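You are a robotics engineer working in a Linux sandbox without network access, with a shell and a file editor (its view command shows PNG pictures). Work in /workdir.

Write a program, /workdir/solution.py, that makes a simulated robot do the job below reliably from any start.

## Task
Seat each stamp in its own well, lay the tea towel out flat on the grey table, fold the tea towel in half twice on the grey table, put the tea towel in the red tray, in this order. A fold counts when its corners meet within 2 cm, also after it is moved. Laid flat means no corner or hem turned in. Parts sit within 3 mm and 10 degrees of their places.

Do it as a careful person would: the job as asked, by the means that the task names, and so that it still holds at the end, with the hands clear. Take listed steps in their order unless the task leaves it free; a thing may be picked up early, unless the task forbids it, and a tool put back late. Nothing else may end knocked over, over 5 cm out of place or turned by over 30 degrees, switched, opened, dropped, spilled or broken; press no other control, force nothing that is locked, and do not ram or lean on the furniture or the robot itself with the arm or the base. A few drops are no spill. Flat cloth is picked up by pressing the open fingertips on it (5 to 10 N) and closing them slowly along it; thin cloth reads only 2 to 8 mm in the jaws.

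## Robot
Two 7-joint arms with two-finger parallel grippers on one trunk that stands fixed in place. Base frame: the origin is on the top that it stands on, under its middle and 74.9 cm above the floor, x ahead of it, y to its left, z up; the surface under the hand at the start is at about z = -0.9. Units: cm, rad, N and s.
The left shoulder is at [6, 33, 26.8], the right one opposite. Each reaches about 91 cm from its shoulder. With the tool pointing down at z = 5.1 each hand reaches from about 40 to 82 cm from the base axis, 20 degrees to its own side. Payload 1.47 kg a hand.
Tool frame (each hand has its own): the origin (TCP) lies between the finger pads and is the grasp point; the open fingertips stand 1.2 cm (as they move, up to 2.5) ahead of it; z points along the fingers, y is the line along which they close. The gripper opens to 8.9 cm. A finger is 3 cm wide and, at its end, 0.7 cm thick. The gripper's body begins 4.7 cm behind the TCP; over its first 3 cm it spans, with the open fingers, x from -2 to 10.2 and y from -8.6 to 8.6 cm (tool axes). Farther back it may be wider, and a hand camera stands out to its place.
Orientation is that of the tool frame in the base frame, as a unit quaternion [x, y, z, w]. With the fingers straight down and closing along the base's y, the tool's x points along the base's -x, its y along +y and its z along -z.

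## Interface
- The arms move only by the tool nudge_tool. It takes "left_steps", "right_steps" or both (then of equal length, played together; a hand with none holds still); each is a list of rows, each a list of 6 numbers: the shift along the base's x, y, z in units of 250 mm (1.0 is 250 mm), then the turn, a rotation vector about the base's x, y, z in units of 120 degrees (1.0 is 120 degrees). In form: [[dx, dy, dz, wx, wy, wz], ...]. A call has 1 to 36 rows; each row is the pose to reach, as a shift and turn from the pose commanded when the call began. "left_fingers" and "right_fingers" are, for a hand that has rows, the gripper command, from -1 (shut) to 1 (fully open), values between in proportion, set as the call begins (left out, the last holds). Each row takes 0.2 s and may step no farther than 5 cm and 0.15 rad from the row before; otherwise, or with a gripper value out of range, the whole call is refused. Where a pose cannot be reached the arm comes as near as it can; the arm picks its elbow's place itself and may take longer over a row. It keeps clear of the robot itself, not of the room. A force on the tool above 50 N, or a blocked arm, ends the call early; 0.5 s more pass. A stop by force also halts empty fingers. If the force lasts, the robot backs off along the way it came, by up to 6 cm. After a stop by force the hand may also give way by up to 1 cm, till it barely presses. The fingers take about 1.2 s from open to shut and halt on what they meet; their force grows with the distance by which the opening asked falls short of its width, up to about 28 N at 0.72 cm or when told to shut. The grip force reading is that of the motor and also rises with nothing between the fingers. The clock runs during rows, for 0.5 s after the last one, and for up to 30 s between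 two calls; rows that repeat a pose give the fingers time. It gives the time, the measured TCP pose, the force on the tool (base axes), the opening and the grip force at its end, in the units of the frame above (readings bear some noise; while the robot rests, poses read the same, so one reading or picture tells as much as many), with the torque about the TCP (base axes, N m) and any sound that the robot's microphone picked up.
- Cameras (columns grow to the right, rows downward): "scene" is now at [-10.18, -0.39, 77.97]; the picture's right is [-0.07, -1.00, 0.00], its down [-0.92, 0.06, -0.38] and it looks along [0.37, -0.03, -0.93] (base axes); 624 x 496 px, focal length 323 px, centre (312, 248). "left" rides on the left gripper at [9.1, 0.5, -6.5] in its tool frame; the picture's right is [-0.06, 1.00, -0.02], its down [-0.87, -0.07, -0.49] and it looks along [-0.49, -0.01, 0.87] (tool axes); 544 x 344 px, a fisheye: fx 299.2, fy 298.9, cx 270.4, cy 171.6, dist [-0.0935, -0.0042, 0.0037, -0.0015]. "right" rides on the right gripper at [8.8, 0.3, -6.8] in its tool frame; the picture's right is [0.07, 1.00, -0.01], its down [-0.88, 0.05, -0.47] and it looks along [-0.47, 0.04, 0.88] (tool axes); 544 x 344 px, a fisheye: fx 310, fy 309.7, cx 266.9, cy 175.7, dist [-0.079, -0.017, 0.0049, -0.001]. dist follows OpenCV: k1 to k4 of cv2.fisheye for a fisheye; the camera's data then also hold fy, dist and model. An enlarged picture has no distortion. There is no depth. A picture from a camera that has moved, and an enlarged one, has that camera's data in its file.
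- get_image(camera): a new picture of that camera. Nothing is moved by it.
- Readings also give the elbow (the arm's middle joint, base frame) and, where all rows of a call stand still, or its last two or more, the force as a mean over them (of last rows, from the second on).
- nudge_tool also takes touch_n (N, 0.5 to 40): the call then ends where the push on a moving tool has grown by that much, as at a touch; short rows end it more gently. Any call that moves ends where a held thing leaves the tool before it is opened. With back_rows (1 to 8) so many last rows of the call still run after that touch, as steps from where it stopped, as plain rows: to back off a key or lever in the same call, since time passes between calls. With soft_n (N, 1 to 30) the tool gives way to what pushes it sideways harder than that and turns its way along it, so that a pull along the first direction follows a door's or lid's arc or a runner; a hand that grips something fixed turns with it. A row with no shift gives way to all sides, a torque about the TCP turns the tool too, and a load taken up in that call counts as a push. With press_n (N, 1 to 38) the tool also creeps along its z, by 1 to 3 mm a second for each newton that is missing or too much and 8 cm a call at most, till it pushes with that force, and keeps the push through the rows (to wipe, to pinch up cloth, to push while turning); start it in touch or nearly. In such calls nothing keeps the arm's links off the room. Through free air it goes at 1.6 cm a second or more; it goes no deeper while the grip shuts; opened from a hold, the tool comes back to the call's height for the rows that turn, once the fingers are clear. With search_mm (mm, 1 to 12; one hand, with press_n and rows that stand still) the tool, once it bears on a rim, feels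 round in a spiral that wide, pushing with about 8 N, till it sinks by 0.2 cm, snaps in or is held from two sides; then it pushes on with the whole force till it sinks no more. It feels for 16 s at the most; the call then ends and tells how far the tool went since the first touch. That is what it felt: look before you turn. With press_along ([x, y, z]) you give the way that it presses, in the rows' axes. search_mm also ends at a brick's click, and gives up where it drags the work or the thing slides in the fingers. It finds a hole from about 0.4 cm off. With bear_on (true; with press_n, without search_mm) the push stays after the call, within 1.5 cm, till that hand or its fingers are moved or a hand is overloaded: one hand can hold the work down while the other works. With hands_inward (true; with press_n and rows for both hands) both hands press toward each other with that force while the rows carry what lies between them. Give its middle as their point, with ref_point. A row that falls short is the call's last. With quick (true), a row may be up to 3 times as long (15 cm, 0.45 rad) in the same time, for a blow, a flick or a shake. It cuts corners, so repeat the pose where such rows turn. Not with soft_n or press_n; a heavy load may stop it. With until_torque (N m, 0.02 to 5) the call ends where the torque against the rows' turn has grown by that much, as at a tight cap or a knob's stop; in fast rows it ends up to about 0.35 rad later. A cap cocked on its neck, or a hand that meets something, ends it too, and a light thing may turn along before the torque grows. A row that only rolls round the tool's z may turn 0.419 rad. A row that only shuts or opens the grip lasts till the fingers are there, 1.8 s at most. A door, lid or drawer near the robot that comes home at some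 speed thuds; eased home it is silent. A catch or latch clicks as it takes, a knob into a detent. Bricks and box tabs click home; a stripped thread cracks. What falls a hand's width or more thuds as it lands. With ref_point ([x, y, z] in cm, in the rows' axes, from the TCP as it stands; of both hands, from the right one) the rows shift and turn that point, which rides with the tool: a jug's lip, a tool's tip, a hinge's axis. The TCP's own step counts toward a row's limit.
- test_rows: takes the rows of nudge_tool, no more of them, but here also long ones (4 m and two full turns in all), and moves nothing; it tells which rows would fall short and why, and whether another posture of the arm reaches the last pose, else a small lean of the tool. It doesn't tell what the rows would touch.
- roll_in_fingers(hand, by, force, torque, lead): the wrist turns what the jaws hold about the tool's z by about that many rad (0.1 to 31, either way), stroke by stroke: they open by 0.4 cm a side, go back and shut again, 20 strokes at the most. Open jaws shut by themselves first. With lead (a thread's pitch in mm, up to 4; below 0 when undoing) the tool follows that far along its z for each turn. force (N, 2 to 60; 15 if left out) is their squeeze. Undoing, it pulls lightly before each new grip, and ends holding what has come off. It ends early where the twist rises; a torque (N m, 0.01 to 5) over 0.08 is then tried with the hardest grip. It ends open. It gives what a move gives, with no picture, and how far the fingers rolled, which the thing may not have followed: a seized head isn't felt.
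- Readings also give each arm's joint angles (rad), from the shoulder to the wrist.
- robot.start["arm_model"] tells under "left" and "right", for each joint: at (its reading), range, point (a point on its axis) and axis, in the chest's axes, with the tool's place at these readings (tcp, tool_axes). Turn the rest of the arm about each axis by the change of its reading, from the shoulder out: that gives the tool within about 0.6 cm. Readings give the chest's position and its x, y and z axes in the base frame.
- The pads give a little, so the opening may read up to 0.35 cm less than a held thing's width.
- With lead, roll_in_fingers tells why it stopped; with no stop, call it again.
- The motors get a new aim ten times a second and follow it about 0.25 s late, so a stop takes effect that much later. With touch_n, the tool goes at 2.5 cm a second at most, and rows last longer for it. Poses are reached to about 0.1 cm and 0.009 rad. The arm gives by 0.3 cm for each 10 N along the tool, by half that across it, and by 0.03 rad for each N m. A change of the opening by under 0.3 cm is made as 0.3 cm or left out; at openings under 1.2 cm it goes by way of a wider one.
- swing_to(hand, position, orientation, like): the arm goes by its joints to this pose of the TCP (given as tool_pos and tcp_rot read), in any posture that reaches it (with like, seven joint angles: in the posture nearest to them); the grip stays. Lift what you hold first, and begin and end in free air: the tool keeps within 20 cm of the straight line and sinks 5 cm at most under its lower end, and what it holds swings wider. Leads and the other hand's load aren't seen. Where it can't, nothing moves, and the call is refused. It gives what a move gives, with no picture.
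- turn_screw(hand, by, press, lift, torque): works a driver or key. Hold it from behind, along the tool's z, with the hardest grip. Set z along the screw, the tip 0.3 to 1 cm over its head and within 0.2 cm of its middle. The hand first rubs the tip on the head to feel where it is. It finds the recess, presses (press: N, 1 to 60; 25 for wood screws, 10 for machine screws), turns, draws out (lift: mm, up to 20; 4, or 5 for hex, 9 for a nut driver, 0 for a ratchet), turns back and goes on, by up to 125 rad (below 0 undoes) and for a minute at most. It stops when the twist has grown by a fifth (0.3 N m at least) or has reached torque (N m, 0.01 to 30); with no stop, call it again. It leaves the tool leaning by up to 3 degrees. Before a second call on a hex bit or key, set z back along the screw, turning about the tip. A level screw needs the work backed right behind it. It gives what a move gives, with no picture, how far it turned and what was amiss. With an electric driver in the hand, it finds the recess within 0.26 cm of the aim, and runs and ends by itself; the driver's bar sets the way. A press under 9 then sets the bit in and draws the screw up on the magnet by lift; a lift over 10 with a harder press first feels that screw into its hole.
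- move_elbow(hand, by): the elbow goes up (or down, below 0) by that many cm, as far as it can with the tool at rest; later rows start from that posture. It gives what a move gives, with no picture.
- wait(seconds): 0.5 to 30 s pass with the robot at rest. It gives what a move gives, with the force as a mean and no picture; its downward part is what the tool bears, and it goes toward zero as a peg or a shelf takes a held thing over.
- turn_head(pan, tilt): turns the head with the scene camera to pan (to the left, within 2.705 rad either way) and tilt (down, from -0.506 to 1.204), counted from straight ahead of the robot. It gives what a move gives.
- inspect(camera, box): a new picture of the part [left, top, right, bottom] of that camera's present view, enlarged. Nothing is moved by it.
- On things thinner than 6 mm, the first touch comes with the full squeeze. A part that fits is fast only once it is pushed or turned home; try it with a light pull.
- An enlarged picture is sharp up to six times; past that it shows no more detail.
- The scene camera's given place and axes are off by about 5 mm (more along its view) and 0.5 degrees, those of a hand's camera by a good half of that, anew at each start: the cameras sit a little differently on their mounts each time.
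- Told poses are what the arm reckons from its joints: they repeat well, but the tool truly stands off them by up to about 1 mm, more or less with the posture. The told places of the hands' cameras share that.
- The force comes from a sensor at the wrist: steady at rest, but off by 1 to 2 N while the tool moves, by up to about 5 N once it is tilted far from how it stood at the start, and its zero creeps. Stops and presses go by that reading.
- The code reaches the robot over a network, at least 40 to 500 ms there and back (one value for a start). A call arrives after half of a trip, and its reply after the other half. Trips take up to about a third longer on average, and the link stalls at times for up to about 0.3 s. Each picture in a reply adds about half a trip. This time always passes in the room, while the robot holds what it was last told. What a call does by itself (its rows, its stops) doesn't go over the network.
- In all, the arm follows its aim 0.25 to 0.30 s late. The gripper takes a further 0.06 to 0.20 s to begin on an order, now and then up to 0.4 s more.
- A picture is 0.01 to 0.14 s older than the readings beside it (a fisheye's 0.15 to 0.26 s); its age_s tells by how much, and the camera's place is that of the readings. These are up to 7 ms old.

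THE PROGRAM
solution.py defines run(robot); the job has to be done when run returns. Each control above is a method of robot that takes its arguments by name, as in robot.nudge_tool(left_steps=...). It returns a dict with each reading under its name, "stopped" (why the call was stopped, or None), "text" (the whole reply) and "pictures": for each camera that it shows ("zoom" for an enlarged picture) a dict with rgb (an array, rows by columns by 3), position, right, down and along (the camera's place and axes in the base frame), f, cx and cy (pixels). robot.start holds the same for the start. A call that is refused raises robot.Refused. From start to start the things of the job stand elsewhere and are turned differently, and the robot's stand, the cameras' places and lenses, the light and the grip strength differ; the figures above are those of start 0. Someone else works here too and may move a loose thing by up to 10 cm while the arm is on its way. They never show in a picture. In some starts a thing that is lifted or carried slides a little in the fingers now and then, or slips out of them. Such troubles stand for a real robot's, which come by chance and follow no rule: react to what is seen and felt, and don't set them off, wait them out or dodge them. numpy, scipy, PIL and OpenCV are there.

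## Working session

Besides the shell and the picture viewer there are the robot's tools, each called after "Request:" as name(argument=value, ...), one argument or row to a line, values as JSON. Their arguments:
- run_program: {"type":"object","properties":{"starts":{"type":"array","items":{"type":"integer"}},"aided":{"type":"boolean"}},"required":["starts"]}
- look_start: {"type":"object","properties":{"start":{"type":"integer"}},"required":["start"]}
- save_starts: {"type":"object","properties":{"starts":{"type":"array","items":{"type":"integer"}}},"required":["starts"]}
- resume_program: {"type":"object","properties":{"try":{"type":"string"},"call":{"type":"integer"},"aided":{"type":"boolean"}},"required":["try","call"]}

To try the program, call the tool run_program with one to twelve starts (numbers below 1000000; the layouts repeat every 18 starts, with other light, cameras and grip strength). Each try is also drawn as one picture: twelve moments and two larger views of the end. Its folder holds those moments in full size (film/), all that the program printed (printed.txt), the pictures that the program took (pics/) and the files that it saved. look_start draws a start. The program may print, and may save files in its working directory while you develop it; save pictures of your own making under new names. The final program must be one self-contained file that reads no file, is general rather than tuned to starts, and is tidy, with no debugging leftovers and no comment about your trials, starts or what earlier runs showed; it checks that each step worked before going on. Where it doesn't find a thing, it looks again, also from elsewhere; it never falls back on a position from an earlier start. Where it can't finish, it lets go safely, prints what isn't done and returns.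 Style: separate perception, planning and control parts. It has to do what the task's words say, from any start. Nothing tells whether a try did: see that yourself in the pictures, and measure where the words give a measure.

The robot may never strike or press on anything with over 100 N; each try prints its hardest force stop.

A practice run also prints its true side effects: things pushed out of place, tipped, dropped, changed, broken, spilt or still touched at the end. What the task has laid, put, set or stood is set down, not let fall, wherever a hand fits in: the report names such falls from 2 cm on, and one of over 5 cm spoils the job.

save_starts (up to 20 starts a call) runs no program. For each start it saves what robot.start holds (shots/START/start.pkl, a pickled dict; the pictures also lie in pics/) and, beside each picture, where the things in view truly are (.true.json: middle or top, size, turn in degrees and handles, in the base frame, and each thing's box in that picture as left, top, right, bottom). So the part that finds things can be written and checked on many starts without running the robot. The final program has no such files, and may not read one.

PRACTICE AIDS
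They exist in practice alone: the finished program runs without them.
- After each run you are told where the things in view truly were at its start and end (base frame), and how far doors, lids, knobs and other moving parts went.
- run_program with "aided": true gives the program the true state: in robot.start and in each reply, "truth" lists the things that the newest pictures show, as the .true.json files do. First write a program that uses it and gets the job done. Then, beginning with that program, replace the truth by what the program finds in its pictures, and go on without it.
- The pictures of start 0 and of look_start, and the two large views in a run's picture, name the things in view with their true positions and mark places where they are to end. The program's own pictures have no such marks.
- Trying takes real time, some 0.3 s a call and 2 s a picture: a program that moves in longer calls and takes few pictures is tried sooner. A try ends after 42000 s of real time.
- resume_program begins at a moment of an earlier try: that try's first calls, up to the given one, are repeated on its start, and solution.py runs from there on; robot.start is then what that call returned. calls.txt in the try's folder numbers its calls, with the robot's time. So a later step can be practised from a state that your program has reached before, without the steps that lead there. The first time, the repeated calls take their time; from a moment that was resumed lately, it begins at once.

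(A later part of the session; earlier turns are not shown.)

```bash
cd /workdir; cat src/d_towel.py; cat dev/full.py; cat dev/b.sh; cat dev/e23.py; cat dev/ed.py
```

```text
# ======================================================================================
# Perception: the towel
# ======================================================================================

TOWEL_LENGTH, TOWEL_WIDTH = 43.0, 31.0
HEM = 1.6             # from a short edge to the nearer of its two stripes


def towel_mask(plan, allowed, tray, convex):
    """The cream cloth with its coloured print, told from the grey by tint and brightness."""
    walls = tray_mask(plan) | (tray.depth(plan.xy) > -2) & (plan.red > 0.3)
    red_glow = plan.grown(walls, 6) | (tray.depth(plan.xy) > -6)
    allowed = allowed & plan.seen & ~plan.grown(walls, 0.45)
    cream = plan.opened(allowed & (plan.yellow > 0.04) & (plan.yellow < 0.25) & (np.abs(plan.red) < 0.1), 0.4)
    tint = np.hypot(np.where(plan.yellow > 0, plan.yellow, 0.4 * plan.yellow), 0.6 * plan.red)
    marks = (plan.light > 110) & (plan.grown(allowed, -0.5) & (tint > 0.2) | plan.grown(allowed, -1.5) & cream & ~red_glow)
    printed = allowed & printed_area(plan, marks, convex)
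    bright = np.log(plan.rgb.mean(-1) + 4)
    table, white = even_patches(plan, allowed & (tint < 0.045), bright, printed)
    bare = plan.closed(allowed & (tint < 0.025) & ~white, plan.cell) & ~plan.grown(cream | printed, 2.5)

    def spread(image):
        small = cv2.resize(image.astype(np.float32), None, fx=plan.cell, fy=plan.cell, interpolation=cv2.INTER_AREA)
        return cv2.GaussianBlur(small, (0, 0), 5)

    usual = bright[bare].mean() if bare.any() else bright.max()
    ground = cv2.resize((spread(bright * bare) + 1e-4 * usual) / (spread(bare) + 1e-4), bright.shape[::-1])
    score = tint / 0.045 + np.clip((bright - ground - 0.04) / 0.12, -0.3, 0.75) + 0.5 * (white | plan.glare & ~table)
    score[printed & plan.glare] = 2
    fingers = bright < ground - 1.0
    mask = plan.closed(plan.opened(allowed & ~fingers & (score > 1 + 0.45 * red_glow), plan.cell), 0.25)
    return ndi.binary_fill_holes(largest(mask & plan.grown(plan.opened(mask, 0.45), 0.4), printed))


def printed_area(plan, marks, convex):
    """Where the towel must be even if glare hides it: between its figures, and a hem's width beside its stripes."""
    red = marks & (plan.red > 0.25)
    slope = np.gradient(plan.blurred(red, 0.15))
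    twice = (slope[0] + 1j * slope[1]) ** 2
    grain = (plan.blurred(twice.real, 0.7) + 1j * plan.blurred(twice.imag, 0.7)) / (plan.blurred(abs(twice), 0.7) + 1e-9)
    stripes = red & (abs(grain) > 0.6) & ~plan.grown(plan.opened(red, 0.5), 0.5)
    stripes &= np.any(plan.parts(plan.grown(stripes, 0.6), 9), 0)
    cloth = marks.copy()
    for by in np.linspace(-HEM, HEM, 9):
        cells = np.argwhere(stripes) + np.int32(np.rint(by / plan.cell * direction(np.angle(grain[stripes]) / 2)))
        cloth[tuple(np.clip(cells, 0, np.array(cloth.shape) - 1).T)] = True
    cloth &= largest(plan.grown(cloth, 2.5), cloth)
    return hull(cloth) if convex else plan.closed(cloth, 4)


def even_patches(plan, pale, bright, printed):
    """Of the even patches without tint: the table, and those where strong light has bleached the cloth."""
    even = pale & (ndi.gaussian_gradient_magnitude(bright, 0.15 / plan.cell) < 0.1 * plan.cell)
    labels = ndi.label(even)[0]

    def areas(mask):
        return np.bincount(labels.ravel(), mask.ravel())[labels] * plan.cell ** 2

    table = even & (areas(~plan.grown(printed, 3)) > 5)
    return plan.grown(table, 0.3), plan.grown(even & ~table & (areas(bright < np.log(215)) < 0.1 * areas(even)), 0.3)


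class Corner(namedtuple("Corner", "tip short long score")):
    """A point of the towel's outline, the ways along its two hems, and how true a corner it is."""

    @property
    def true(self):
        return self.score > 0.75

    @property
    def outward(self):
        return -unit(self.short + self.long)

    @property
    def hand(self):
        """The hand on whose side it lies once its long hem is the one nearest to the robot."""
        return "left" if cross(self.short, self.long) < 0 else "right"

    def suited_to(self, hand):
        """The same tip, with its hems taken so that it lies on that hand's side."""
        return self if self.hand == hand else Corner(self.tip, self.long, self.short, 0.0)


def stripe_score(plan, tip, short, long):
    """Likeness (up to 1) to the two red stripes that run beside a short hem."""
    depth, along = np.arange(0.4, 4.9, 0.1), np.arange(0.4, 2.5, 0.3)[:, None]
    red = np.clip(plan.sample(plan.red, tip + short * along[..., None] + long * depth[:, None]), 0, 0.6)
    red, best = red - red.mean(), 0.0
    for first in np.arange(1.35, 3.0, 0.1):
        for scale in (0.85, 1.0):
            for slope in (-0.2, -0.1, 0.0, 0.1, 0.2):
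                x = (depth - first - slope * (along - 0.8)) / scale
                model = np.exp(-(x / 0.27) ** 2) + np.exp(-((x - 1.17) / 0.27) ** 2)
                best = max(best, (model * red).mean() / model.std() / (red.std() + 0.01))
    return best


def find_corners(plan, outline):
    ahead, behind = np.roll(outline, -30, 0) - outline, np.roll(outline, 30, 0) - outline
    angle = np.arctan2(cross(ahead, behind), (ahead * behind).sum(1)) % (2 * np.pi)
    angle = ndi.uniform_filter1d(angle, 11, mode="wrap")
    corners = []
    for i in np.flatnonzero((angle == ndi.minimum_filter1d(angle, 41, mode="wrap")) & (angle < 2.35)):
        tip, hems = outline[i], []
        for way in (1, -1):
            points = outline[(i + way * np.arange(11, 42)) % len(outline)]
            middle = points.mean(0)
            along = np.linalg.svd(points - middle)[2][0]
            hems.append((middle, along * np.sign(along @ (middle - tip))))
        sharp = meeting(*hems, tip)
        tip = sharp if norm(sharp - tip) < 2 else tip
        either = [Corner(tip, a, b, stripe_score(plan, tip, a, b)) for (_, a), (_, b) in (hems, hems[::-1])]
        corners.append(max(either, key=lambda c: c.score))
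    return corners


def seen_again(corner, plan, outline):
    """The corner as a closer picture shows it, or None if the towel is no longer there."""
    near = [seen for seen in find_corners(plan, outline)
            if norm(seen.tip - corner.tip) < 3.5 and seen.outward @ corner.outward > 0.6]
    if near:
        seen = max(near, key=lambda seen: seen.score - 0.1 * norm(seen.tip - corner.tip))
        return seen.suited_to(corner.hand)._replace(score=corner.score)
    nearest = outline[norm(outline - corner.tip).argmin()]
    return corner._replace(tip=nearest) if norm(nearest - corner.tip) < 2.5 else None


class Sheet(namedtuple("Sheet", "corners gaps dent")):
    """The towel lying flat or folded.

    corners are where its straightened edges meet: far left, near left, near right, far right.
    gaps tell how far the cloth stays short of each, dent how far an edge stays behind its line.
    """

    def point(self, ahead, left):
        """The point at those fractions (-1 to 1) of the way from the middle to the edges."""
        weights = [(1 + ahead * a) * (1 + left * b) / 4 for a, b in ((1, 1), (-1, 1), (-1, -1), (1, -1))]
        return weights @ self.corners

    @property
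    def sides(self):
        """The lengths of the left, near, right and far edge."""
        return norm(self.corners - np.roll(self.corners, -1, 0))

    @property
    def yaw(self):
        """The heading at right angles to the far edge."""
        return heading(self.corners[0] - self.corners[3]) - np.pi / 2

    def rolled(self, quarters):
        """The same sheet, with another edge counted as the far one."""
        return Sheet(np.roll(self.corners, quarters, 0), np.roll(self.gaps, quarters), self.dent)

    def inside(self, corner, by=2.2):
        """The point so far inside both edges at that corner."""
        here = self.corners[corner]
        return here + (by + 0.5 * self.gaps[corner]) * unit(self.corners[[corner - 1, corner - 3]] - here).sum(0)

    @property
    def lacking(self):
        """By how much each edge is shorter than that of the flat towel."""
        return np.tile((TOWEL_WIDTH, TOWEL_LENGTH), 2) - self.sides

    @property
    def size(self):
        return self.sides.reshape(2, 2).mean(0)

    @property
    def skew(self):
        """By how much the diagonal from the far left corner is the longer one."""
        return norm(self.corners[0] - self.corners[2]) - norm(self.corners[1] - self.corners[3])


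def fit_sheet(outline):
    corners = Box.around(outline).corners()
    for _ in range(2):
        marks = [norm(outline - corner).argmin() for corner in corners]
        lines, dent = [], 0.0
        for first, last in zip(marks, np.roll(marks, -1)):
            points = outline[(first + np.int32(np.linspace(0.1, 0.9, 100) * ((last - first) % len(outline)))) % len(outline)]
            along, middle = cv2.fitLine(points.astype(np.float32), cv2.DIST_HUBER, 0.3, 0.01, 0.001).reshape(2, 2)
            lines.append((middle, along))
            dent = max(dent, cross(along * np.sign(along @ (points[-1] - points[0])), points - middle).max())
        corners = np.array([meeting(lines[i - 1], lines[i], corners[i]) for i in range(4)])
    return Sheet(corners, norm(outline - corners[:, None]).min(1), dent)


def print_row_shows(plan, sheet):
    """Whether the row of figures beside the near long hem is in view all along; a hem that is turned back hides it."""
    row = np.linspace(sheet.inside(1, 4.3), sheet.inside(2, 4.3), 300)
    return plan.sample(np.hypot(plan.yellow - 0.12, plan.red) > 0.2, row).reshape(3, -1).mean(1).min() > 0.1


def stripes_at(plan, sheet, corner, neighbour):
    """How clearly (up to 1) the stripes run from that corner beside the edge that leads to its neighbour."""
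    tip = sheet.corners[corner]
    short, long = unit(sheet.corners[[neighbour, neighbour - 2]] - tip)
    return max(stripe_score(plan, tip + 1.5 * short + behind * long, short, long) for behind in (-0.3, 0.8))


def stripes_show(plan, sheet):
    """Whether the top layer's stripes run beside the near edge at the near left corner."""
    return stripes_at(plan, sheet, 1, 2) > 0.7


def corner_near(outline, expected, normals):
    """The corner between the edges that face those two ways, or None if there is none near expected."""
    places = (outline - expected) @ normals.T
    corner = max(places[norm(places) < 4.5], key=np.sum, default=np.zeros(2)).copy()
    for axis in (0, 1, 0, 1):
        edge = (np.abs(places[:, 1 - axis] - corner[1 - axis] + 1.5) < 0.8) & (np.abs(places[:, axis] - corner[axis]) < 2.2)
        if edge.sum() < 4:
            return None
        corner[axis] = np.percentile(places[edge, axis], 60)
    return expected + corner @ normals if norm(corner) < 4 else None


def meeting(one, other, otherwise):
    """Where two lines, each a point and a direction, cross if they do so clearly."""
    (p, u), (q, v) = one, other
    return p + u * cross(q - p, v) / cross(u, v) if abs(cross(u, v)) > 0.3 else otherwise


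# ---- logs for whole runs
def _sb(self, *a):
    Exception.__init__(self, *a); log("SETBACK", *a, [f.name for f in traceback.extract_stack()[-5:-1] if f.name != "g"])
Setback.__init__ = _sb
def wrap_log(cls, name, after=None, before=None):
    f = getattr(cls, name)
    def g(self, *a, **k):
        _S["tag"] = name
        if before: before(self, *a)
        r = f(self, *a, **k)
        if after: after(self, r, *a)
        return r
    setattr(cls, name, g)
def aided(): return bool(_S["truth"])
def spread(s, tag):
    if not aided(): return log(tag)
    s.arms.call("get_image", camera="scene"); t = thing("tea towel"); C = np.array(t["own_corners"])
    log(tag, "d03 d12 d01 d32", [float(norm(C[i] - C[j]).round(1)) for i, j in ((0, 3), (1, 2), (0, 1), (3, 2))], "all", norm(C - C[:, None]).max().round(1), t["lies_open"], "C", C.tolist(), "yaw", round(s.bench.table.yaw, 3), "z", round(s.bench.z, 2))
def jaws(s, hands, tag, reach=8, ahead=2.0):
    _S["tag"] = tag
    if aided():
        for h in hands: s.cameras.look(h, s.arms.position(h) + ahead * s.arms.axes(h)[:, 2], reach)
def hands_log(s, hands): return [(h[0], (s.arms.position(h) + TIP * s.arms.axes(h)[:, 2]).round(2).tolist(), s.arms.opening(h), s.arms.squeeze(h)) for h in hands]
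wrap_log(Bench, "get_to_know", lambda s, r: log("TABLE", round(s.z, 2), s.table))
wrap_log(Stamps, "_pick", lambda s, r, shape, *a: log("PICK", shape.name, s._held_face(r).centre, s.arms.opening("right")))
wrap_log(Stamps, "_seat", lambda s, r, hold, well, *a: log("SEAT", r, s._held_face(hold).centre - well.centre))
def save_state(b):
    with open("state.pkl", "wb") as f: pickle.dump((tuple(b.table), tuple(b.board), b.z, b.cameras.errors, b.cameras.greys), f)
wrap_log(Stamps, "run", lambda s, r: log("STAMPS DONE"))
wrap_log(Stamps, "_measure_holder", lambda s, r: save_state(s.bench))
wrap_log(Towel, "look", lambda s, r, *a: log("LOOK", round(cv2.contourArea(r[0].astype(np.float32))), [(c.tip.round(1).tolist(), round(float(c.score), 2), c.hand[0]) for c in r[1] if c.score > 0.5]))
wrap_log(Towel, "measure", lambda s, r: log("SHEET", r.corners.astype(float).round(1).tolist(), "sides", r.sides, "skew", round(r.skew, 2), "gaps", r.gaps, "dent", round(r.dent, 2)))
wrap_log(Towel, "pinch", lambda s, r, hands: log("PINCH", r, hands_log(s, hands)))
wrap_log(Spreading, "_stretch", lambda s, r, *a: log("SPAN", round(r, 1)))
wrap_log(Spreading, "_iron", lambda s, r, sheet, c: log("BRUSH", c))
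wrap_log(Spreading, "run", lambda s, r, *a: spread(s, "FLAT"))
wrap_log(Tray, "find", lambda s, r: log("TRAY", r.centre, r.size, round(np.degrees(r.yaw), 1), s.load and (s.load.centre - r.centre, s.load.size)))
wrap_log(Tray, "put_back", lambda s, r: spread(s, "HOME"))
wrap_log(Folding, "_scoop", lambda s, r, *a: (log("SCOOP", hands_log(s, HANDS)), spread(s, "scooped"), _S.get("pics") and jaws(s, HANDS, "scooped")), lambda s, sc: log("LEAN", round(sc.lean, 2)))
def seen_log(s, r, stage, expected, end):
    yaw = s.bench.table.yaw
    if len(r) < 2: log("HOVER failed", end, list(r))
    C = np.array(thing("tea towel")["own_corners"])[:, :2] if aided() else np.zeros((0, 2))
    log("SEEN", end, [(turned(r[h] - expected[h], -yaw).round(1).tolist(), [turned(c - r[h], -yaw).round(1).tolist() for c in C if norm(c - r[h]) < 5]) for h in r])
wrap_log(Folding, "_corners_seen", seen_log)
wrap_log(Folding, "_release", lambda s, r, *a: (spread(s, "released"), jaws(s, HANDS, "released", 8, 7)), lambda s, *a: (log("FEET", hands_log(s, HANDS)), spread(s, "placed"), jaws(s, HANDS, "placed")))
if hasattr(Folding, "_lay_lip"): wrap_log(Folding, "_lay_lip", lambda s, r, *a: spread(s, "laid"))
wrap_log(Folding, "first_fold", lambda s, r, *a: spread(s, "FOLD1"))
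wrap_log(Folding, "second_fold", lambda s, r, *a: spread(s, "FOLD2"))
wrap_log(Folding, "_check_load", None, lambda s: spread(s, "LOADED"))
_run0 = run
def run(robot):
    try: _run0(robot); log("END")
    except Exception as e: log("END", repr(e), traceback.format_exc()[-700:])
wrap_log(Stamps, "_measure_other_camera", lambda s, r, *a: log("CAMS", {k: v.round(3).tolist() for k, v in s.cameras.errors.items()}))
cd /workdir; cat src/*.py dev/dbg.py "$@" > solution.py && python3 dev/names.py solution.py; date
# whole job, fewer rounds
_sr = Spreading.run
def _sr2(self, handled):
    _S["rounds"] = _S.get("rounds", 0) + 1
    if _S["rounds"] > 6: raise RuntimeError("enough")
    return _sr(self, handled)
Spreading.run = _sr2
def sub(f,*pairs):
    s=open(f).read()
    for a,b in zip(pairs[::2],pairs[1::2]):
        assert s.count(a)==1,(s.count(a),a)
        s=s.replace(a,b)
    open(f,'w').write(s)
def between(f,a,b,new):
    s=open(f).read(); assert s.count(a)==1,(s.count(a),a)
    i=s.index(a); j=s.index(b,i+1) if b else len(s)
    open(f,'w').write(s[:i]+new+s[j:])
```

```bash
cd /workdir; cat src/a_base.py
```

```text
"""Seat the stamps, then lay out, fold twice and put away the tea towel.

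Units are cm, rad and N in the robot's base frame. The file has four parts: geometry and
control, perception, planning, and the steps of the job.
"""
from collections import namedtuple
from contextlib import suppress
from copy import copy

import cv2
import numpy as np
from scipy import ndimage as ndi
from scipy.optimize import least_squares, linear_sum_assignment
from scipy.spatial.transform import Rotation

HANDS = ("left", "right")
SIDE = {"left": 1, "right": -1}
OTHER = {"left": "right", "right": "left"}
SHOULDER = {"left": np.array([6.0, 33.0]), "right": np.array([6.0, -33.0])}
FULL_OPENING = 8.9
TIP = 2.55            # the nearly shut fingertips stand this far ahead of the TCP
ELBOW_RADIUS = 5.5
ELBOW_LIMIT = 3.13    # folded farther, the arm swings its elbow out by itself
LONGEST_STRETCH = 64.2
UP = np.array([0.0, 0.0, 1.0])
# Balls that cover a hand with its camera: x, y, z in the tool frame, and the radius.
HAND_BALLS = np.array([[9, 0, -7, 3.5], [0, 3.5, -8, 4.5], [0, -3.5, -8, 4.5], [0, 0, -16, 5.5], [0, 0, -25, 5.5]])


class Setback(Exception):
    """A step did not work out; the caller looks again and retries or gives up."""


# ======================================================================================
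# Geometry
# ======================================================================================

def wrap(angle, period=2 * np.pi):
    return (angle + period / 2) % period - period / 2


def norm(v):
    return np.linalg.norm(v, axis=-1)


def unit(v):
    v = np.asarray(v, float)
    return v / np.maximum(norm(v), 1e-9)[..., None]


def cross(a, b):
    return a[..., 0] * b[..., 1] - a[..., 1] * b[..., 0]


def heading(v):
    return np.arctan2(v[1], v[0])


def direction(angle):
    return np.stack([np.cos(angle), np.sin(angle)], -1)


def turned(v, angle):
    c, s = np.cos(angle), np.sin(angle)
    return np.asarray(v, float) @ np.array([[c, s], [-s, c]])


def at(p, z):
    """The point or points p at the height z."""
    p = np.asarray(p, float)[..., :2]
    return np.concatenate([p, np.full(p.shape[:-1] + (1,), z)], -1)


def leaning(lean):
    """The rotation that swings a downward axis toward the level vector lean, by its length."""
    return Rotation.from_rotvec([lean[1], -lean[0], 0.0]).as_matrix()


def tool_axes(yaw, lean=(0.0, 0.0)):
    """Fingers down, the camera's side toward yaw, and then leant."""
    c, s = np.cos(yaw), np.sin(yaw)
    return leaning(lean) @ np.array([[c, s, 0.0], [s, -c, 0.0], [0.0, 0.0, -1.0]])


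def yaw_and_lean(axes):
    z = axes[:, 2]
    lean = unit(z[:2]) * np.arctan2(norm(z[:2]), -z[2])
    return heading(leaning(-lean) @ axes[:, 0]), lean


def tip_ahead(opening):
    """How far the fingertips stand ahead of the TCP."""
    return np.interp(opening, (3, 4, 6, FULL_OPENING), (TIP, 2.48, 2.15, 1.29))


def azimuth(hand, p):
    return heading(np.asarray(p[:2]) - SHOULDER[hand])


def reach_lean(hand, p):
    """The lean that keeps the arm off its own base when near, and off its full length when far."""
    out = p[..., :2] - SHOULDER[hand]
    nearest = np.interp(p[..., 2], (5, 17), (24, 30))
    farthest = 7.6 + np.sqrt(62.5 ** 2 - np.minimum(p[..., 2] - 2, 58) ** 2)
    return unit(out) * (norm(out) - np.clip(norm(out), nearest, farthest))[..., None] / 24


def arm_stretch(hand, tips, along):
    """How far the wrist is from the shoulder while the fingers point along that axis."""
    back = at(SHOULDER[hand], 26.8) - tips + (24.7 + TIP) * along
    return np.hypot(back @ along, norm(np.cross(back, along)) - 7.6)


class Line(namedtuple("Line", "point normal")):
    """A line on the table, with the side that counts as positive."""

    def distance(self, points):
        return (np.asarray(points)[..., :2] - self.point) @ self.normal

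    def foot(self, point, distance=0.0):
        """The nearest point that lies at that distance from the line."""
        return point + (distance - self.distance(point)) * self.normal

    def x_at(self, y):
        return self.point[0] - (y - self.point[1]) * self.normal[1] / self.normal[0]


# ======================================================================================
# Control
# ======================================================================================

Pose = namedtuple("Pose", "position yaw lean", defaults=(None, (0.0, 0.0)))


def exact_pose(hand, position, axes):
    """The pose that gives the tool just these axes, whatever lean its reach would add."""
    yaw, lean = yaw_and_lean(axes)
    return Pose(position, yaw, lean - reach_lean(hand, position))


class Linkage:
    """One arm's joints, to foresee where its elbow goes."""

    def __init__(self, model, chest):
        self.model = {key: np.array(model[key], float) for key in ("at", "point", "axis", "tcp", "tool_axes")}
        self.chest = np.array(chest, float)

    def _pose(self, joints):
        """The tool's position and axes, the Jacobian (m and rad) and the elbow."""
        model, turn, origin, points, axes = self.model, np.eye(3), self.chest, [], []
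        turns = Rotation.from_rotvec(model["axis"] * (joints - model["at"])[:, None]).as_matrix()
        for point, axis, own in zip(model["point"], model["axis"], turns):
            points.append(origin + turn @ point)
            axes.append(turn @ axis)
            origin, turn = origin + turn @ (point - own @ point), turn @ own
        tcp = origin + turn @ model["tcp"]
        jacobian = np.c_[np.cross(axes, tcp - np.array(points)) / 100, axes].T
        return tcp, turn @ model["tool_axes"].T, jacobian, points[3]

    def follow(self, joints, rows, free=1.0):
        """The joints and the elbow at each row, as the free joints make the least moves."""
        postures, elbows = [], []
        for position, axes in rows:
            for share in (0.5, 1.0, 1.0):
                tcp, now, jacobian, elbow = self._pose(joints)
                jacobian = jacobian * free
                error = np.r_[(position - tcp) / 100, Rotation.from_matrix(axes @ now.T).as_rotvec()]
                move = jacobian.T @ np.linalg.solve(jacobian @ jacobian.T + 1e-4 * np.eye(6), error)
                joints = joints + share * move / max(1.0, norm(move) / 0.6)
            postures.append(joints)
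            elbows.append(elbow)
        return np.array(postures), np.array(elbows)

    def swivelled(self, joints, row, twist):
        """The posture for the same pose of the tool in which the third joint reads twist."""
        q = joints
        guess = np.array([q[0] + q[2] - twist, q[1] * np.cos(q[2]), twist, q[3], 0.0, q[5], q[6] + q[4] * np.cos(q[5])])
        return self.follow(guess, [row] * 3, np.arange(7) != 2)[0][-1]


class Arms:
    """Moves the hands through lists of poses and keeps the newest readings."""

    def __init__(self, robot):
        self.robot = robot
        self.readings = robot.start
        self.linkages = {hand: Linkage(robot.start["arm_model"][hand], robot.start["chest position"])
                         for hand in HANDS}
        self.wall = None      # the line behind the robot that the elbows keep clear of
        self.gripping = set()

    def call(self, name, **arguments):
        try:
            reply = getattr(self.robot, name)(**arguments)
        except self.robot.Refused as refusal:
            raise Setback(str(refusal)) from refusal
        if "left_tool_pos" in reply:
            self.readings = reply
        return reply

    def position(self, hand):
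        return np.array(self.readings[hand + "_tool_pos"], float)

    def axes(self, hand):
        return Rotation.from_quat(self.readings[hand + "_tcp_rot"]).as_matrix()

    def yaw(self, hand):
        return yaw_and_lean(self.axes(hand))[0]

    def joints(self, hand):
        return np.array(self.readings[hand + "_joint angles"], float)

    def opening(self, hand):
        return self.readings[hand + "_grip_width"]

    def squeeze(self, hand):
        return self.readings[hand + "_grasp_force"]

    def force(self, hand):
        return np.array(self.readings[hand + "_wrist_force"], float)

    def span(self):
        return norm(self.position("left") - self.position("right"))

    def _state(self, hand):
        """Position, lean and yaw in one vector; the yaw counts the turns of the wrist."""
        p = self.position(hand)
        yaw, lean = yaw_and_lean(self.axes(hand))
        wound = azimuth(hand, p) + SIDE[hand] * self.joints(hand)[6]
        return np.r_[p, lean - reach_lean(hand, p), wound + wrap(yaw - wound)]

    def _rows(self, routes, step):
        """Cut routes into short rows; the hands pass their poses at the same time."""
        rows = {hand: [self._state(hand)] for hand in routes}
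        for poses in zip(*routes.values()):
            legs, effort, shares = {}, np.full(40, 1e-6), np.linspace(0, 1, 41)
            for hand, pose in zip(routes, poses):
                last, ahead = rows[hand][-1], azimuth(hand, pose.position)
                yaw = last[5] if pose.yaw is None else ahead + wrap(pose.yaw - ahead)
                legs[hand] = np.r_[pose.position, pose.lean, yaw] - last
                fine = last + np.outer(shares, legs[hand])
                fine[:, 3:5] += reach_lean(hand, fine)
                steps = np.diff(fine, axis=0)
                effort = np.max([effort, norm(steps[:, :3]) / step, norm(steps[:, 3:]) / 0.13], 0)
            effort = np.r_[0, np.cumsum(effort)]
            shares = np.interp(np.linspace(0, effort[-1], 2 + int(effort[-1]))[1:], effort, shares)
            for hand, leg in legs.items():
                rows[hand] += list(rows[hand][-1] + np.outer(shares, leg))
        return {hand: [(r[:3], tool_axes(r[5], r[3:5] + reach_lean(hand, r))) for r in rows[hand]] for hand in rows}

    def _mind_elbow(self, hand, rows):
        """Change the arm's posture first if it has drifted or would bring the elbow near the wall."""
        linkage, joints = self.linkages[hand], self.joints(hand)
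        enough = min(ELBOW_RADIUS + 3, self.wall.distance(self.readings[hand + "_elbow"]) - 0.7)

        def room(start):
            postures, elbows = linkage.follow(start, rows[1:])
            if postures[:, 3].max() > max(ELBOW_LIMIT, joints[3] + 0.01):
                return 0.0
            return min(self.wall.distance(elbows).min(), ELBOW_RADIUS + 3)

        present = room(joints)
        drifted = abs(joints[2]) > 0.7 and hand not in self.gripping and self.position(hand)[2] > 10
        if present >= enough and not drifted:
            return
        postures = [linkage.swivelled(joints, rows[0], twist) for twist in (0.0, -0.5, 0.5)]
        rooms = [room(posture) for posture in postures]
        if max(rooms + [present]) < min(enough, ELBOW_RADIUS + 1.5):
            raise Setback(f"the {hand} elbow has no room")
        if max(rooms) >= present + (0.0 if drifted else 0.5):
            self.call("swing_to", hand=hand, position=self.position(hand).tolist(),
                      orientation=list(self.readings[hand + "_tcp_rot"]), like=postures[np.argmax(rooms)].tolist())

    def _mind_hands(self, rows):
        """Refuse rows that bring the two hands together."""
        left, right = (np.array([p + HAND_BALLS[:, :3] @ axes.T
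                                 for p, axes in rows.get(hand, [(self.position(hand), self.axes(hand))])])
                       for hand in HANDS)
        gaps = (norm(left[:, :, None] - right[:, None]) - HAND_BALLS[:, 3:] - HAND_BALLS[:, 3]).min((1, 2))
        if gaps.min() < min(1.5, gaps[0] - 0.2):
            raise Setback("the hands would meet")

    def move(self, routes, step=4.5, opening=None, **options):
        """Take each hand through its pose or poses. Tells whether a touch ended the move."""
        routes = {hand: [r] if isinstance(r, Pose) else r for hand, r in routes.items()}
        rows = self._rows(routes, step)
        self._mind_hands(rows)
        for hand in rows if self.wall else ():
            self._mind_elbow(hand, rows[hand])
        while any(len(r) > 1 for r in rows.values()):
            steps = {hand: np.array([np.r_[(p - r[0][0]) / 25,
                                           Rotation.from_matrix(m @ r[0][1].T).as_rotvec() / np.radians(120)]
                                     for p, m in r[1:37]]) for hand, r in rows.items()}
            count = min(np.argmax(np.r_[norm(s[:, 3:]) > 0.98, True]) for s in steps.values())
            stopped = self._nudge({hand: s[:count] for hand, s in steps.items()}, opening, options)
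            if not stopped:
                rows = {hand: r[count:] for hand, r in rows.items()}
            elif "left the tool" in stopped and not self.gripping & set(routes):
                return self.move(routes, step, opening, **options)
            elif "touch_n" in options and "left the tool" not in stopped and "blocked" not in stopped:
                return True
            else:
                raise Setback(stopped)
        return False

    def go(self, hand, position, yaw=None, lean=(0.0, 0.0), **options):
        return self.move({hand: Pose(position, yaw, lean)}, **options)

    def shifted(self, hand, offset):
        """The hand's present pose, moved by an offset."""
        state = self._state(hand)
        return Pose(state[:3] + offset, None, state[3:5])

    def shift(self, hands, offset, **options):
        return self.move({hand: self.shifted(hand, offset) for hand in hands}, **options)

    def stay(self, hands, opening=None, rows=1, **options):
        """Keep the hands where they are, while the fingers move or the tools press."""
        self._nudge({hand: np.zeros((rows, 6)) for hand in hands}, opening, options)

    def _nudge(self, steps, opening, options):
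        arguments = {hand + "_steps": s.tolist() for hand, s in steps.items()}
        if opening is not None:
            command = float(np.clip(2 * opening / FULL_OPENING - 1, -1, 1))
            arguments.update({hand + "_fingers": command for hand in steps})
            self.gripping = self.gripping | set(steps) if opening == 0 else self.gripping - set(steps)
        return self.call("nudge_tool", **arguments, **options)["stopped"]
```

```bash
cd /workdir; cat src/h_job.py; cat dev/dbg.py
```

```text
# ======================================================================================
# The job: getting to know the workplace
# ======================================================================================

TOUCH_GIVE = 0.1      # how far the arm gives at a light touch


class Bench:
    """The robot at its table, and what it has found out about both."""

    def __init__(self, robot):
        self.arms = Arms(robot)
        self.cameras = Cameras(self.arms)
        self.table = None     # its outline
        self.board = None     # the outline of the board under the stamp holder
        self.z = 0.0          # the table's height

    def over(self, p, height):
        return at(p, self.z + height)

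    def park(self, hands=HANDS, aside=30):
        self.arms.move({hand: Pose(self.over((46, aside * SIDE[hand]), 24), 0.6 * SIDE[hand]) for hand in hands})

    def overview(self, camera="scene"):
        return self.cameras.plan(camera, self.over((38, 0), 0), np.array([34, 70]), 0.25)

    def get_to_know(self):
        for aside in (30, 45, 20):
            self.park(aside=aside)
            plan = self.overview()
            bare = bare_table(plan)
            if plan.area(bare) > 1000:
                break
            self.cameras.greys.clear()
        else:
            raise Setback("the table is not in sight")
        self.table = find_table(plan)
        self.arms.wall = self.table.edge(-1)
        holder = find_holder(plan, (self.table.depth(plan.xy) > 9) & (plan.xy[..., 1] < 10))
        if holder:
            self.board = board_under(holder)
            bare &= self.board.depth(plan.xy) < 0
        spot = free_spot(plan, bare & (plan.xy[..., 0] > 18) & (norm(plan.xy - SHOULDER["right"]) > 22), (28, -14))
        for hand in HANDS:
            own = self.overview(hand)
            where = plan.grown(bare, -3) & own.seen & (own.light > 0.7 * np.median(own.light[bare & own.seen]))
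            where &= own.light <= max(GLARE, np.percentile(own.light[where], 3))
            self.cameras.greys[hand] = tuple(np.median(chroma(np.log(own.rgb[where] + 4.0)), 1))
        self._feel_table("right", spot)

    def _feel_table(self, hand, spot):
        arms = self.arms
        arms.move({hand: [Pose(self.over(spot, height), azimuth(hand, spot)) for height in (14, TIP + 1.5)]}, opening=0)
        if not arms.shift([hand], -4 * UP, step=0.2, touch_n=3):
            raise Setback("the table was not felt")
        self.z = (arms.position(hand) + TIP * arms.axes(hand)[:, 2])[2] + TOUCH_GIVE
        arms.go(hand, self.over(spot, 14), opening=FULL_OPENING)


# ======================================================================================
# The job: the stamps
# ======================================================================================

class Stamps:
    """Seats each stamp in its well, with the right hand."""

    HAND = "right"

    def __init__(self, bench):
        self.bench, self.arms, self.cameras = bench, bench.arms, bench.cameras
        self.holder = None    # its top face
        self.seated = {}      # the faces of the stamps that were seen to sit in their wells
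        self.doubts = dict.fromkeys(SHAPES, 0)      # how often in a row a close look has not shown it upright

    def run(self):
        if self.holder is None:
            self._measure_holder()
        tries, placed = dict.fromkeys(SHAPES, 0), {}
        while True:
            stamps, toppled, spare = self._survey({**placed, **self.seated})
            wells = self._inspect_holder(stamps)
            stamps.update(self.seated)
            waiting = [shape for shape in SHAPES if shape not in self.seated and tries[shape] < 7]
            if not waiting:
                break
            shape = min(waiting, key=lambda one: (tries[one], *awkwardness(one, stamps, wells, self.holder)))
            tries[shape], placed = tries[shape] + 1, {}
            with suppress(Setback):
                if shape in stamps:
                    knobs = knobs_around(shape, stamps) + ([toppled.knob] if toppled else [])
                    placed[shape] = self._place(shape, stamps[shape], wells.get(shape), spare, knobs, tries[shape])
                else:
                    self.doubts[shape] = 0
                    self._stand_up(self._find_toppled(toppled, stamps, tries[shape]), spare)
            self._let_go()
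        if len(self.seated) < len(SHAPES):
            raise Setback("not seated: " + ", ".join(shape.name for shape in SHAPES if shape not in self.seated))

    def _view(self, target, distance, slant, reach, cell, yaw=0.0, lean=(0.0, 0.0), opening=FULL_OPENING, hand=HAND):
        self.arms.move({hand: viewpoint(hand, target, distance, slant, yaw, lean)}, opening=opening)
        return self.cameras.plan(hand, target, reach, cell)

    def _wide_views(self):
        """Plans of the board and then of the table around it, with the cells that lie on the table."""
        targets = [(38, -35), (48, -52), (31, -54), (31, -35), (32, -12), (42, 6), (48, -15)]
        for target in ([self.bench.board.point(0.35, 0)] if self.bench.board else []) + targets:
            with suppress(Setback):
                plan = self._view(self.bench.over(target, 2), 36, 0.36, 23, 0.1)
                yield plan, self.bench.table.depth(plan.xy) > -1

    def _measure_holder(self):
        """See the wells from all sides; that tells where they are and how the camera sits."""
        for plan, on_table in self._wide_views():
            box = find_holder(plan, on_table)
            if not box:
                continue
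            sightings = self._sight_wells(self.HAND, box)
            if sum(len(wells) > 1 for _, wells in sightings) < 4:
                continue
            error, places, misfit = calibrate(sightings, {})
            if misfit < 2:
                self.cameras.errors[self.HAND] = error
                self.holder = holder_face(places, sightings, error)
                self.bench.board = board_under(box)
                return self._measure_other_camera(box, places)
        raise Setback("the stamp holder was not found")

    def _measure_other_camera(self, box, places):
        hand = OTHER[self.HAND]
        self.bench.park([self.HAND], 52)
        with suppress(Setback):
            error, _, misfit = calibrate(self._sight_wells(hand, box), places)
            if misfit < 2:
                self.cameras.errors[hand] = error
        self.bench.park([hand])

    def _sight_wells(self, hand, box):
        plans = [self._view(self.bench.over(box.centre, 2), distance, 0.35, 10.5, 0.04, yaw, lean, hand=hand)
                 for distance, yaw, lean in WELL_VIEWS[hand]]
        return [(plan.view, find_wells(plan)) for plan in plans]

    def _survey(self, stamps):
        """Where the holder and the other stamps are now, any toppled one, and a spare place to put one down."""
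        looks, spare = [], None
        for plan, on_table in self._wide_views():
            if spare is None:
                box = find_holder(plan, on_table)
                if box:
                    self.holder = self.holder._replace(centre=at(box.centre, self.holder.centre[2]), yaw=box.yaw)
                    self.bench.board = board_under(box)
                spare = spare_place(plan, on_table, self.bench.board.point(0.4, 0.3))
            allowed = clear_of_towel(plan, on_table)
            found = find_stamps(plan, allowed, self.holder.scale, stamps)
            stamps = {shape: face for shape, face in found.items() if shape in stamps or self.doubts[shape] < 2}
            if len(stamps) == len(SHAPES):
                return stamps, None, spare
            looks.append((plan, allowed & self._beside_holder(plan)))
        glimpses = (find_toppled(plan, clear_of_stamps(plan, allowed, stamps)) for plan, allowed in looks)
        return stamps, max(filter(None, glimpses), key=lambda toppled: toppled.score, default=None), spare

    def _beside_holder(self, plan):
        holder = Box(self.holder.centre[:2], HOLDER_SIZE * self.holder.scale, self.holder.yaw)
        return (self.bench.table.depth(plan.xy) > 0.5) & (holder.depth(plan.xy) < -1.0)

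    def _inspect_holder(self, stamps):
        """Look at the holder until each well is seen empty or with its stamp seated. Gives the empty ones."""
        holder, wells, sightings = self.holder, {}, {shape: [] for shape in SHAPES}
        height = (BASE_HEIGHT - WELL_DEPTH) * holder.scale
        for yaw, lean in ((0, (0, 0)), (0, (0, 0.45)), (0, (0, -0.45)), (1.5, (0, 0))):
            plan = self._view(holder.centre, 22 + 2 * yaw, 0.3, 11, 0.04, yaw, lean)
            wells = {**find_wells(plan, holder), **wells}
            self.seated = {shape: face for shape, face in self.seated.items() if shape not in wells}
            for shape in stamps.keys() - wells.keys() - self.seated.keys():
                place = at(stamps[shape].centre, holder.centre[2] + height)
                sightings[shape] += filter(None, [sight_stamp(Plan(plan.view, place, 3.5, 0.03, plan.grey, False), shape)])
                face = locate_stamp(shape, sightings[shape], holder.scale)
                if face and sits_in_well(face, holder):
                    self.seated[shape] = face
            if len(wells) + len(self.seated) == len(SHAPES):
                break
        return wells

    def _place(self, shape, stamp, well, spare, knobs, tries):
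        """Seat the stamp; if it covers its well or does not go in, put it on the spare place. Gives where it went."""
        aside = (well or stamp)._replace(centre=at(spare, self.holder.centre[2]), lean=np.zeros(2))
        hold = self._pick(shape, stamp, well or aside)
        if not (well and self._seat(hold, well, knobs, tries)):
            self._carry(hold, aside, knobs)
        return self._held_face(hold)

    def _pick(self, shape, stamp, goal):
        """Look at the stamp from above and from the side, and take it by its knob."""
        arms, hand, scale = self.arms, self.HAND, self.holder.scale
        self.doubts[shape] += 1
        hold, stamp = plan_hold(hand, shape, stamp._replace(lean=np.zeros(2)), goal)
        above = sight_stamp(self._view(stamp.centre, 16, 0.2, 3.5, 0.02, hold.pose(stamp).yaw, opening=3.4), shape)
        if above is None:
            raise Setback("the stamp has gone")
        seen = fit_face(shape, [above], match_face(shape, above, scale, PLAY, 0.5), PLAY, height=0.5, lean=0.1)
        hold, seen = plan_hold(hand, shape, seen._replace(lean=np.zeros(2)), goal)
        arms.move({hand: hold.pose(seen, 3.6)})
        stamp = locate_stamp(shape, [above, sight_stamp(self.cameras.plan(hand, seen.centre, 3.2, 0.02), shape)], scale)
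        if stamp is None:
            raise Setback("the stamp has moved")
        self.doubts[shape] = 0
        if sits_in_well(stamp, self.holder):
            self.seated[shape] = stamp
            raise Setback("the stamp is already seated")
        hold, stamp = plan_hold(hand, shape, stamp, goal)
        arms.move({hand: hold.pose(stamp, 2.9)}, step=2, opening=2.9)
        if arms.move({hand: hold.pose(stamp)}, step=0.5, touch_n=5):
            if (self._held_face(hold).centre - stamp.centre) @ stamp.up > 0.8:
                raise Setback("the fingers met something")
        arms.stay([hand], 0)
        self._check_hold()
        return hold

    def _check_hold(self):
        if not 0.9 < self.arms.opening(self.HAND) < 2.2:
            raise Setback("the stamp is not in the fingers")

    def _held_face(self, hold):
        return hold.face(self.arms.position(self.HAND), self.arms.axes(self.HAND), self.holder.scale)

    def _carry(self, hold, goal, knobs):
        """Take the stamp to just over the goal, as low as the other stamps allow."""
        start, rise = self._held_face(hold), BASE_HEIGHT * goal.scale + 1.3
        turn = low_detour(start.centre[:2], goal.centre[:2], knobs)
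        z = max(goal.centre[2] + rise + (KNOB_HEIGHT * goal.scale if turn is None else 0), start.centre[2] + 1.2)
        way = [start._replace(centre=at(start.centre, z), lean=goal.lean), goal._replace(centre=at(goal.centre, z))]
        if turn is not None:
            way.insert(1, goal._replace(centre=at(turn, z)))
        self.arms.move({self.HAND: [hold.pose(start, 1.0)] + [hold.pose(face) for face in way] + [hold.pose(goal, rise)]},
                       step=1.8)
        self._check_hold()

    def _seat(self, hold, well, knobs, tries):
        """Lower the stamp into its well, feeling for it if it lands on the rim. Tells whether it went in."""
        def depth():
            return BASE_HEIGHT * well.scale - (self._held_face(hold).centre - well.centre) @ well.up

        self._carry(hold, well, knobs)
        self.arms.move({self.HAND: hold.pose(well, -0.3)}, step=0.25, touch_n=3)
        self.arms.stay([self.HAND], rows=4, press_n=4, press_along=[0, 0, -1])
        touched = depth()
        if touched < 0.45 + 0.1 * tries:
            self.arms.stay([self.HAND], rows=2, press_n=6, search_mm=4, press_along=[0, 0, -1])
        return depth() > min(0.52, touched + 0.35)

    def _find_toppled(self, glimpse, stamps, tries):
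        """Look closely for a stamp on its side: where one was glimpsed beside the holder, or else on the holder."""
        toppled = None
        if glimpse:
            plan = self._view(self.bench.over(glimpse.knob - 1.5 * direction(glimpse.yaw), 2), 18, 0.15, 6, 0.06)
            toppled = find_toppled(plan, clear_of_stamps(plan, self._beside_holder(plan), stamps))
        yaws = np.linspace(-2.5, 2.5, 6) + 0.25 * (tries % 3 - 1)
        toppled = toppled or find_rubber([self._view(self.holder.centre + 1.3 * UP, 26, 0.6, 11, 0.06, yaw) for yaw in yaws], stamps)
        if toppled is None:
            raise Setback("a stamp is not in sight")
        return toppled

    def _stand_up(self, toppled, spare):
        """Take a toppled stamp by its knob, and tilt the hand until the stamp settles on its foot."""
        arms, hand, over = self.arms, self.HAND, self.bench.over
        ahead = azimuth(hand, toppled.knob)
        yaw = ahead + np.clip(wrap(toppled.yaw - ahead), -2.95, 2.95)
        arms.move({hand: [Pose(over(toppled.knob, height), yaw) for height in (14, 9)]}, opening=3.8)
        arms.shift([hand], -7 * UP, step=0.4, touch_n=3)
        arms.shift([hand], 0.1 * UP)
        arms.stay([hand], 0)
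        self._check_hold()
        behind, flat = spare - (0, 1.5), (0.0, 1.33)
        arms.move({hand: [Pose(over(toppled.knob, 10)), Pose(over(spare, 10), np.pi / 2),
                          Pose(over(behind, 10), np.pi / 2, flat)]}, step=2)
        arms.shift([hand], -7.3 * UP, step=0.3, touch_n=2)
        arms.stay([hand], 3.2, rows=4)
        arms.move({hand: [arms.shifted(hand, np.array([0, -4, up])) for up in (2.5, 7)] + [Pose(over(behind, 14), 0.0)]},
                  step=3)

    def _let_go(self):
        """Set down what is still held, open and rise."""
        arms, hand = self.arms, self.HAND
        if hand in arms.gripping:
            if arms.opening(hand) > 0.5 and arms.force(hand)[2] < 1.5:
                with suppress(Setback):
                    arms.shift([hand], -7 * UP, step=0.3, touch_n=3)
            arms.stay([hand], arms.opening(hand) + 1.3)
        arms.shift([hand], 4 * UP, step=2)



# ---- dev wrappers
import builtins, pickle, traceback, time as _time
_log = open("log.txt", "a")
np.set_printoptions(precision=2, suppress=True, linewidth=200)
_S = dict(n=0, truth={}, t=0, views=[], tag="")
def log(*a): builtins.print(f"[{_S['n']} t={_S['t']:.0f}]", *a, file=_log, flush=True)
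def _keep(r):
    for t in r.get("truth") or []: _S["truth"][(t["name"], "top" in t)] = t
def thing(name, top=None):
    T = _S["truth"]
    return T.get((name, bool(top))) or T.get((name, not top))
_call0 = Arms.call
def _call(self, name, **k):
    if _S["n"] == 0: _keep(self.robot.start)
    before = {a: b for a, b in self.readings.items() if a.startswith(("left", "right"))}
    r = _call0(self, name, **k)
    if "left_tool_pos" in r:
        with open("moves.pkl", "ab") as f: pickle.dump(dict(n=_S["n"] + 1, name=name, args=k, before=before, after={a: b for a, b in r.items() if a.startswith(("left", "right", "t", "stopped")) and a != "truth"}), f)
    _S["n"] += 1; _keep(r); _S["t"] = r.get("t", _S["t"])
    if r.get("stopped") and "touch_n" not in k: log("  STOP", r["stopped"])
    if name == "inspect":
        p = dict(r["pictures"]["zoom"]); p["rgb"] = cv2.imencode(".png", np.asarray(p["rgb"]))[1]
        st = [f.name for f in traceback.extract_stack()[-7:-2]]
        p.update(n=_S["n"], cam=k["camera"], truth={a[0]: b for a, b in _S["truth"].items()}, stack=st, tag=_S["tag"],
                 readings={a: b for a, b in self.readings.items() if a.startswith(("left", "right"))})
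        with open("views.pkl", "ab") as f: pickle.dump(p, f)
    return r
Arms.call = _call
_move0 = Arms.move
def _move(self, routes, *a, **k):
    s = _move0(self, routes, *a, **k)
    if not s and "press_n" not in k:
        for h, r in routes.items():
            g = r if isinstance(r, Pose) else r[-1]
            if norm(self.position(h) - g.position) > 0.6 or (g.yaw is not None and abs(wrap(self.yaw(h) - g.yaw)) > 0.1):
                log("  SHORT", h, np.array(g.position), g.yaw, "at", self.position(h), round(self.yaw(h), 2), traceback.extract_stack()[-2].name, traceback.extract_stack()[-3].name)
    return s
Arms.move = _move
def towel_log(tag):
    t = thing("tea towel")
    if t: log(tag, "TRUE", t["own_corners"], t["lies_open"], t["top_z"])
_init0 = Arms.__init__
def _init(self, robot):
    if "arm_model" not in robot.start:
        r = dict(robot.wait(seconds=0.5)); r["arm_model"] = {'left': {'at': [0.65747, 0.05568, 0.19268, 1.67936, -0.0096, 1.40621, -2.29179], 'range': [[-3.05433, 3.05433], [-2.02458, 2.05949], [-3.05433, 3.05433], [-0.05236, 3.15905], [-3.05433, 3.05433], [-1.65806, 3.10669], [-3.05433, 3.05433]], 'point': [[6.0, 33.0, 0.0], [6.0, 33.0, 0.0], [7.29, 32.0, 29.26], [10.75, 28.06, 28.97], [33.91, 1.74, 31.05], [33.91, 1.74, 31.05], [38.91, -3.99, 21.36]], 'axis': [[0.0, 0.0, -1.0], [0.6111, 0.7916, 0.0], [-0.0441, 0.0341, -0.9984], [0.7511, 0.6601, -0.0107], [-0.65, 0.7423, 0.1626], [0.7522, 0.6589, -0.0012], [0.0001, 0.0017, 1.0]], 'slides': [False, False, False, False, False, False, False], 'tcp': [38.91, -4.01, 6.38], 'tool_axes': [[-1.0, 0.0016, 0.0001], [0.0016, 1.0, -0.0017], [-0.0001, -0.0017, -1.0]]}, 'right': {'at': [-1.01508, -0.46391, 0.53756, 2.215, 0.23824, 1.33954, 2.56092], 'range': [[-3.05433, 3.05433], [-2.02458, 2.05949],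 [-3.05433, 3.05433], [-0.05236, 3.15905], [-3.05433, 3.05433], [-1.65806, 3.10669], [-3.05433, 3.05433]], 'point': [[6.0, -33.0, 0.0], [6.0, -33.0, 0.0], [-0.92, -21.86, 26.21], [3.49, -23.87, 28.22], [33.81, -41.58, 27.69], [33.81, -41.58, 27.69], [40.16, -45.75, 17.99]], 'axis': [[0.0, 0.0, 1.0], [0.8495, 0.5276, 0.0], [-0.2361, 0.3802, 0.8943], [0.4881, 0.8422, -0.2291], [0.8137, -0.5341, -0.2296], [0.5488, 0.8359, 0.0005], [-0.0001, 0.0007, -1.0]], 'slides': [False, False, False, False, False, False, False], 'tcp': [40.16, -45.74, 3.01], 'tool_axes': [[-1.0, 0.0002, 0.0001], [0.0002, 1.0, 0.0007], [-0.0001, 0.0007, -1.0]]}}
        robot.start.update(r)
    _init0(self, robot)
Arms.__init__ = _init

NAMES=dict(star='yellow star stamp',triangle='green triangle stamp',round='red round stamp',square='blue square stamp',hexagon='teal hexagon stamp',heart='pink heart stamp')
def _sb(self, *a):
    Exception.__init__(self, *a); log("SETBACK", *a, [f.name for f in traceback.extract_stack()[-4:-1]])
Setback.__init__ = _sb
```

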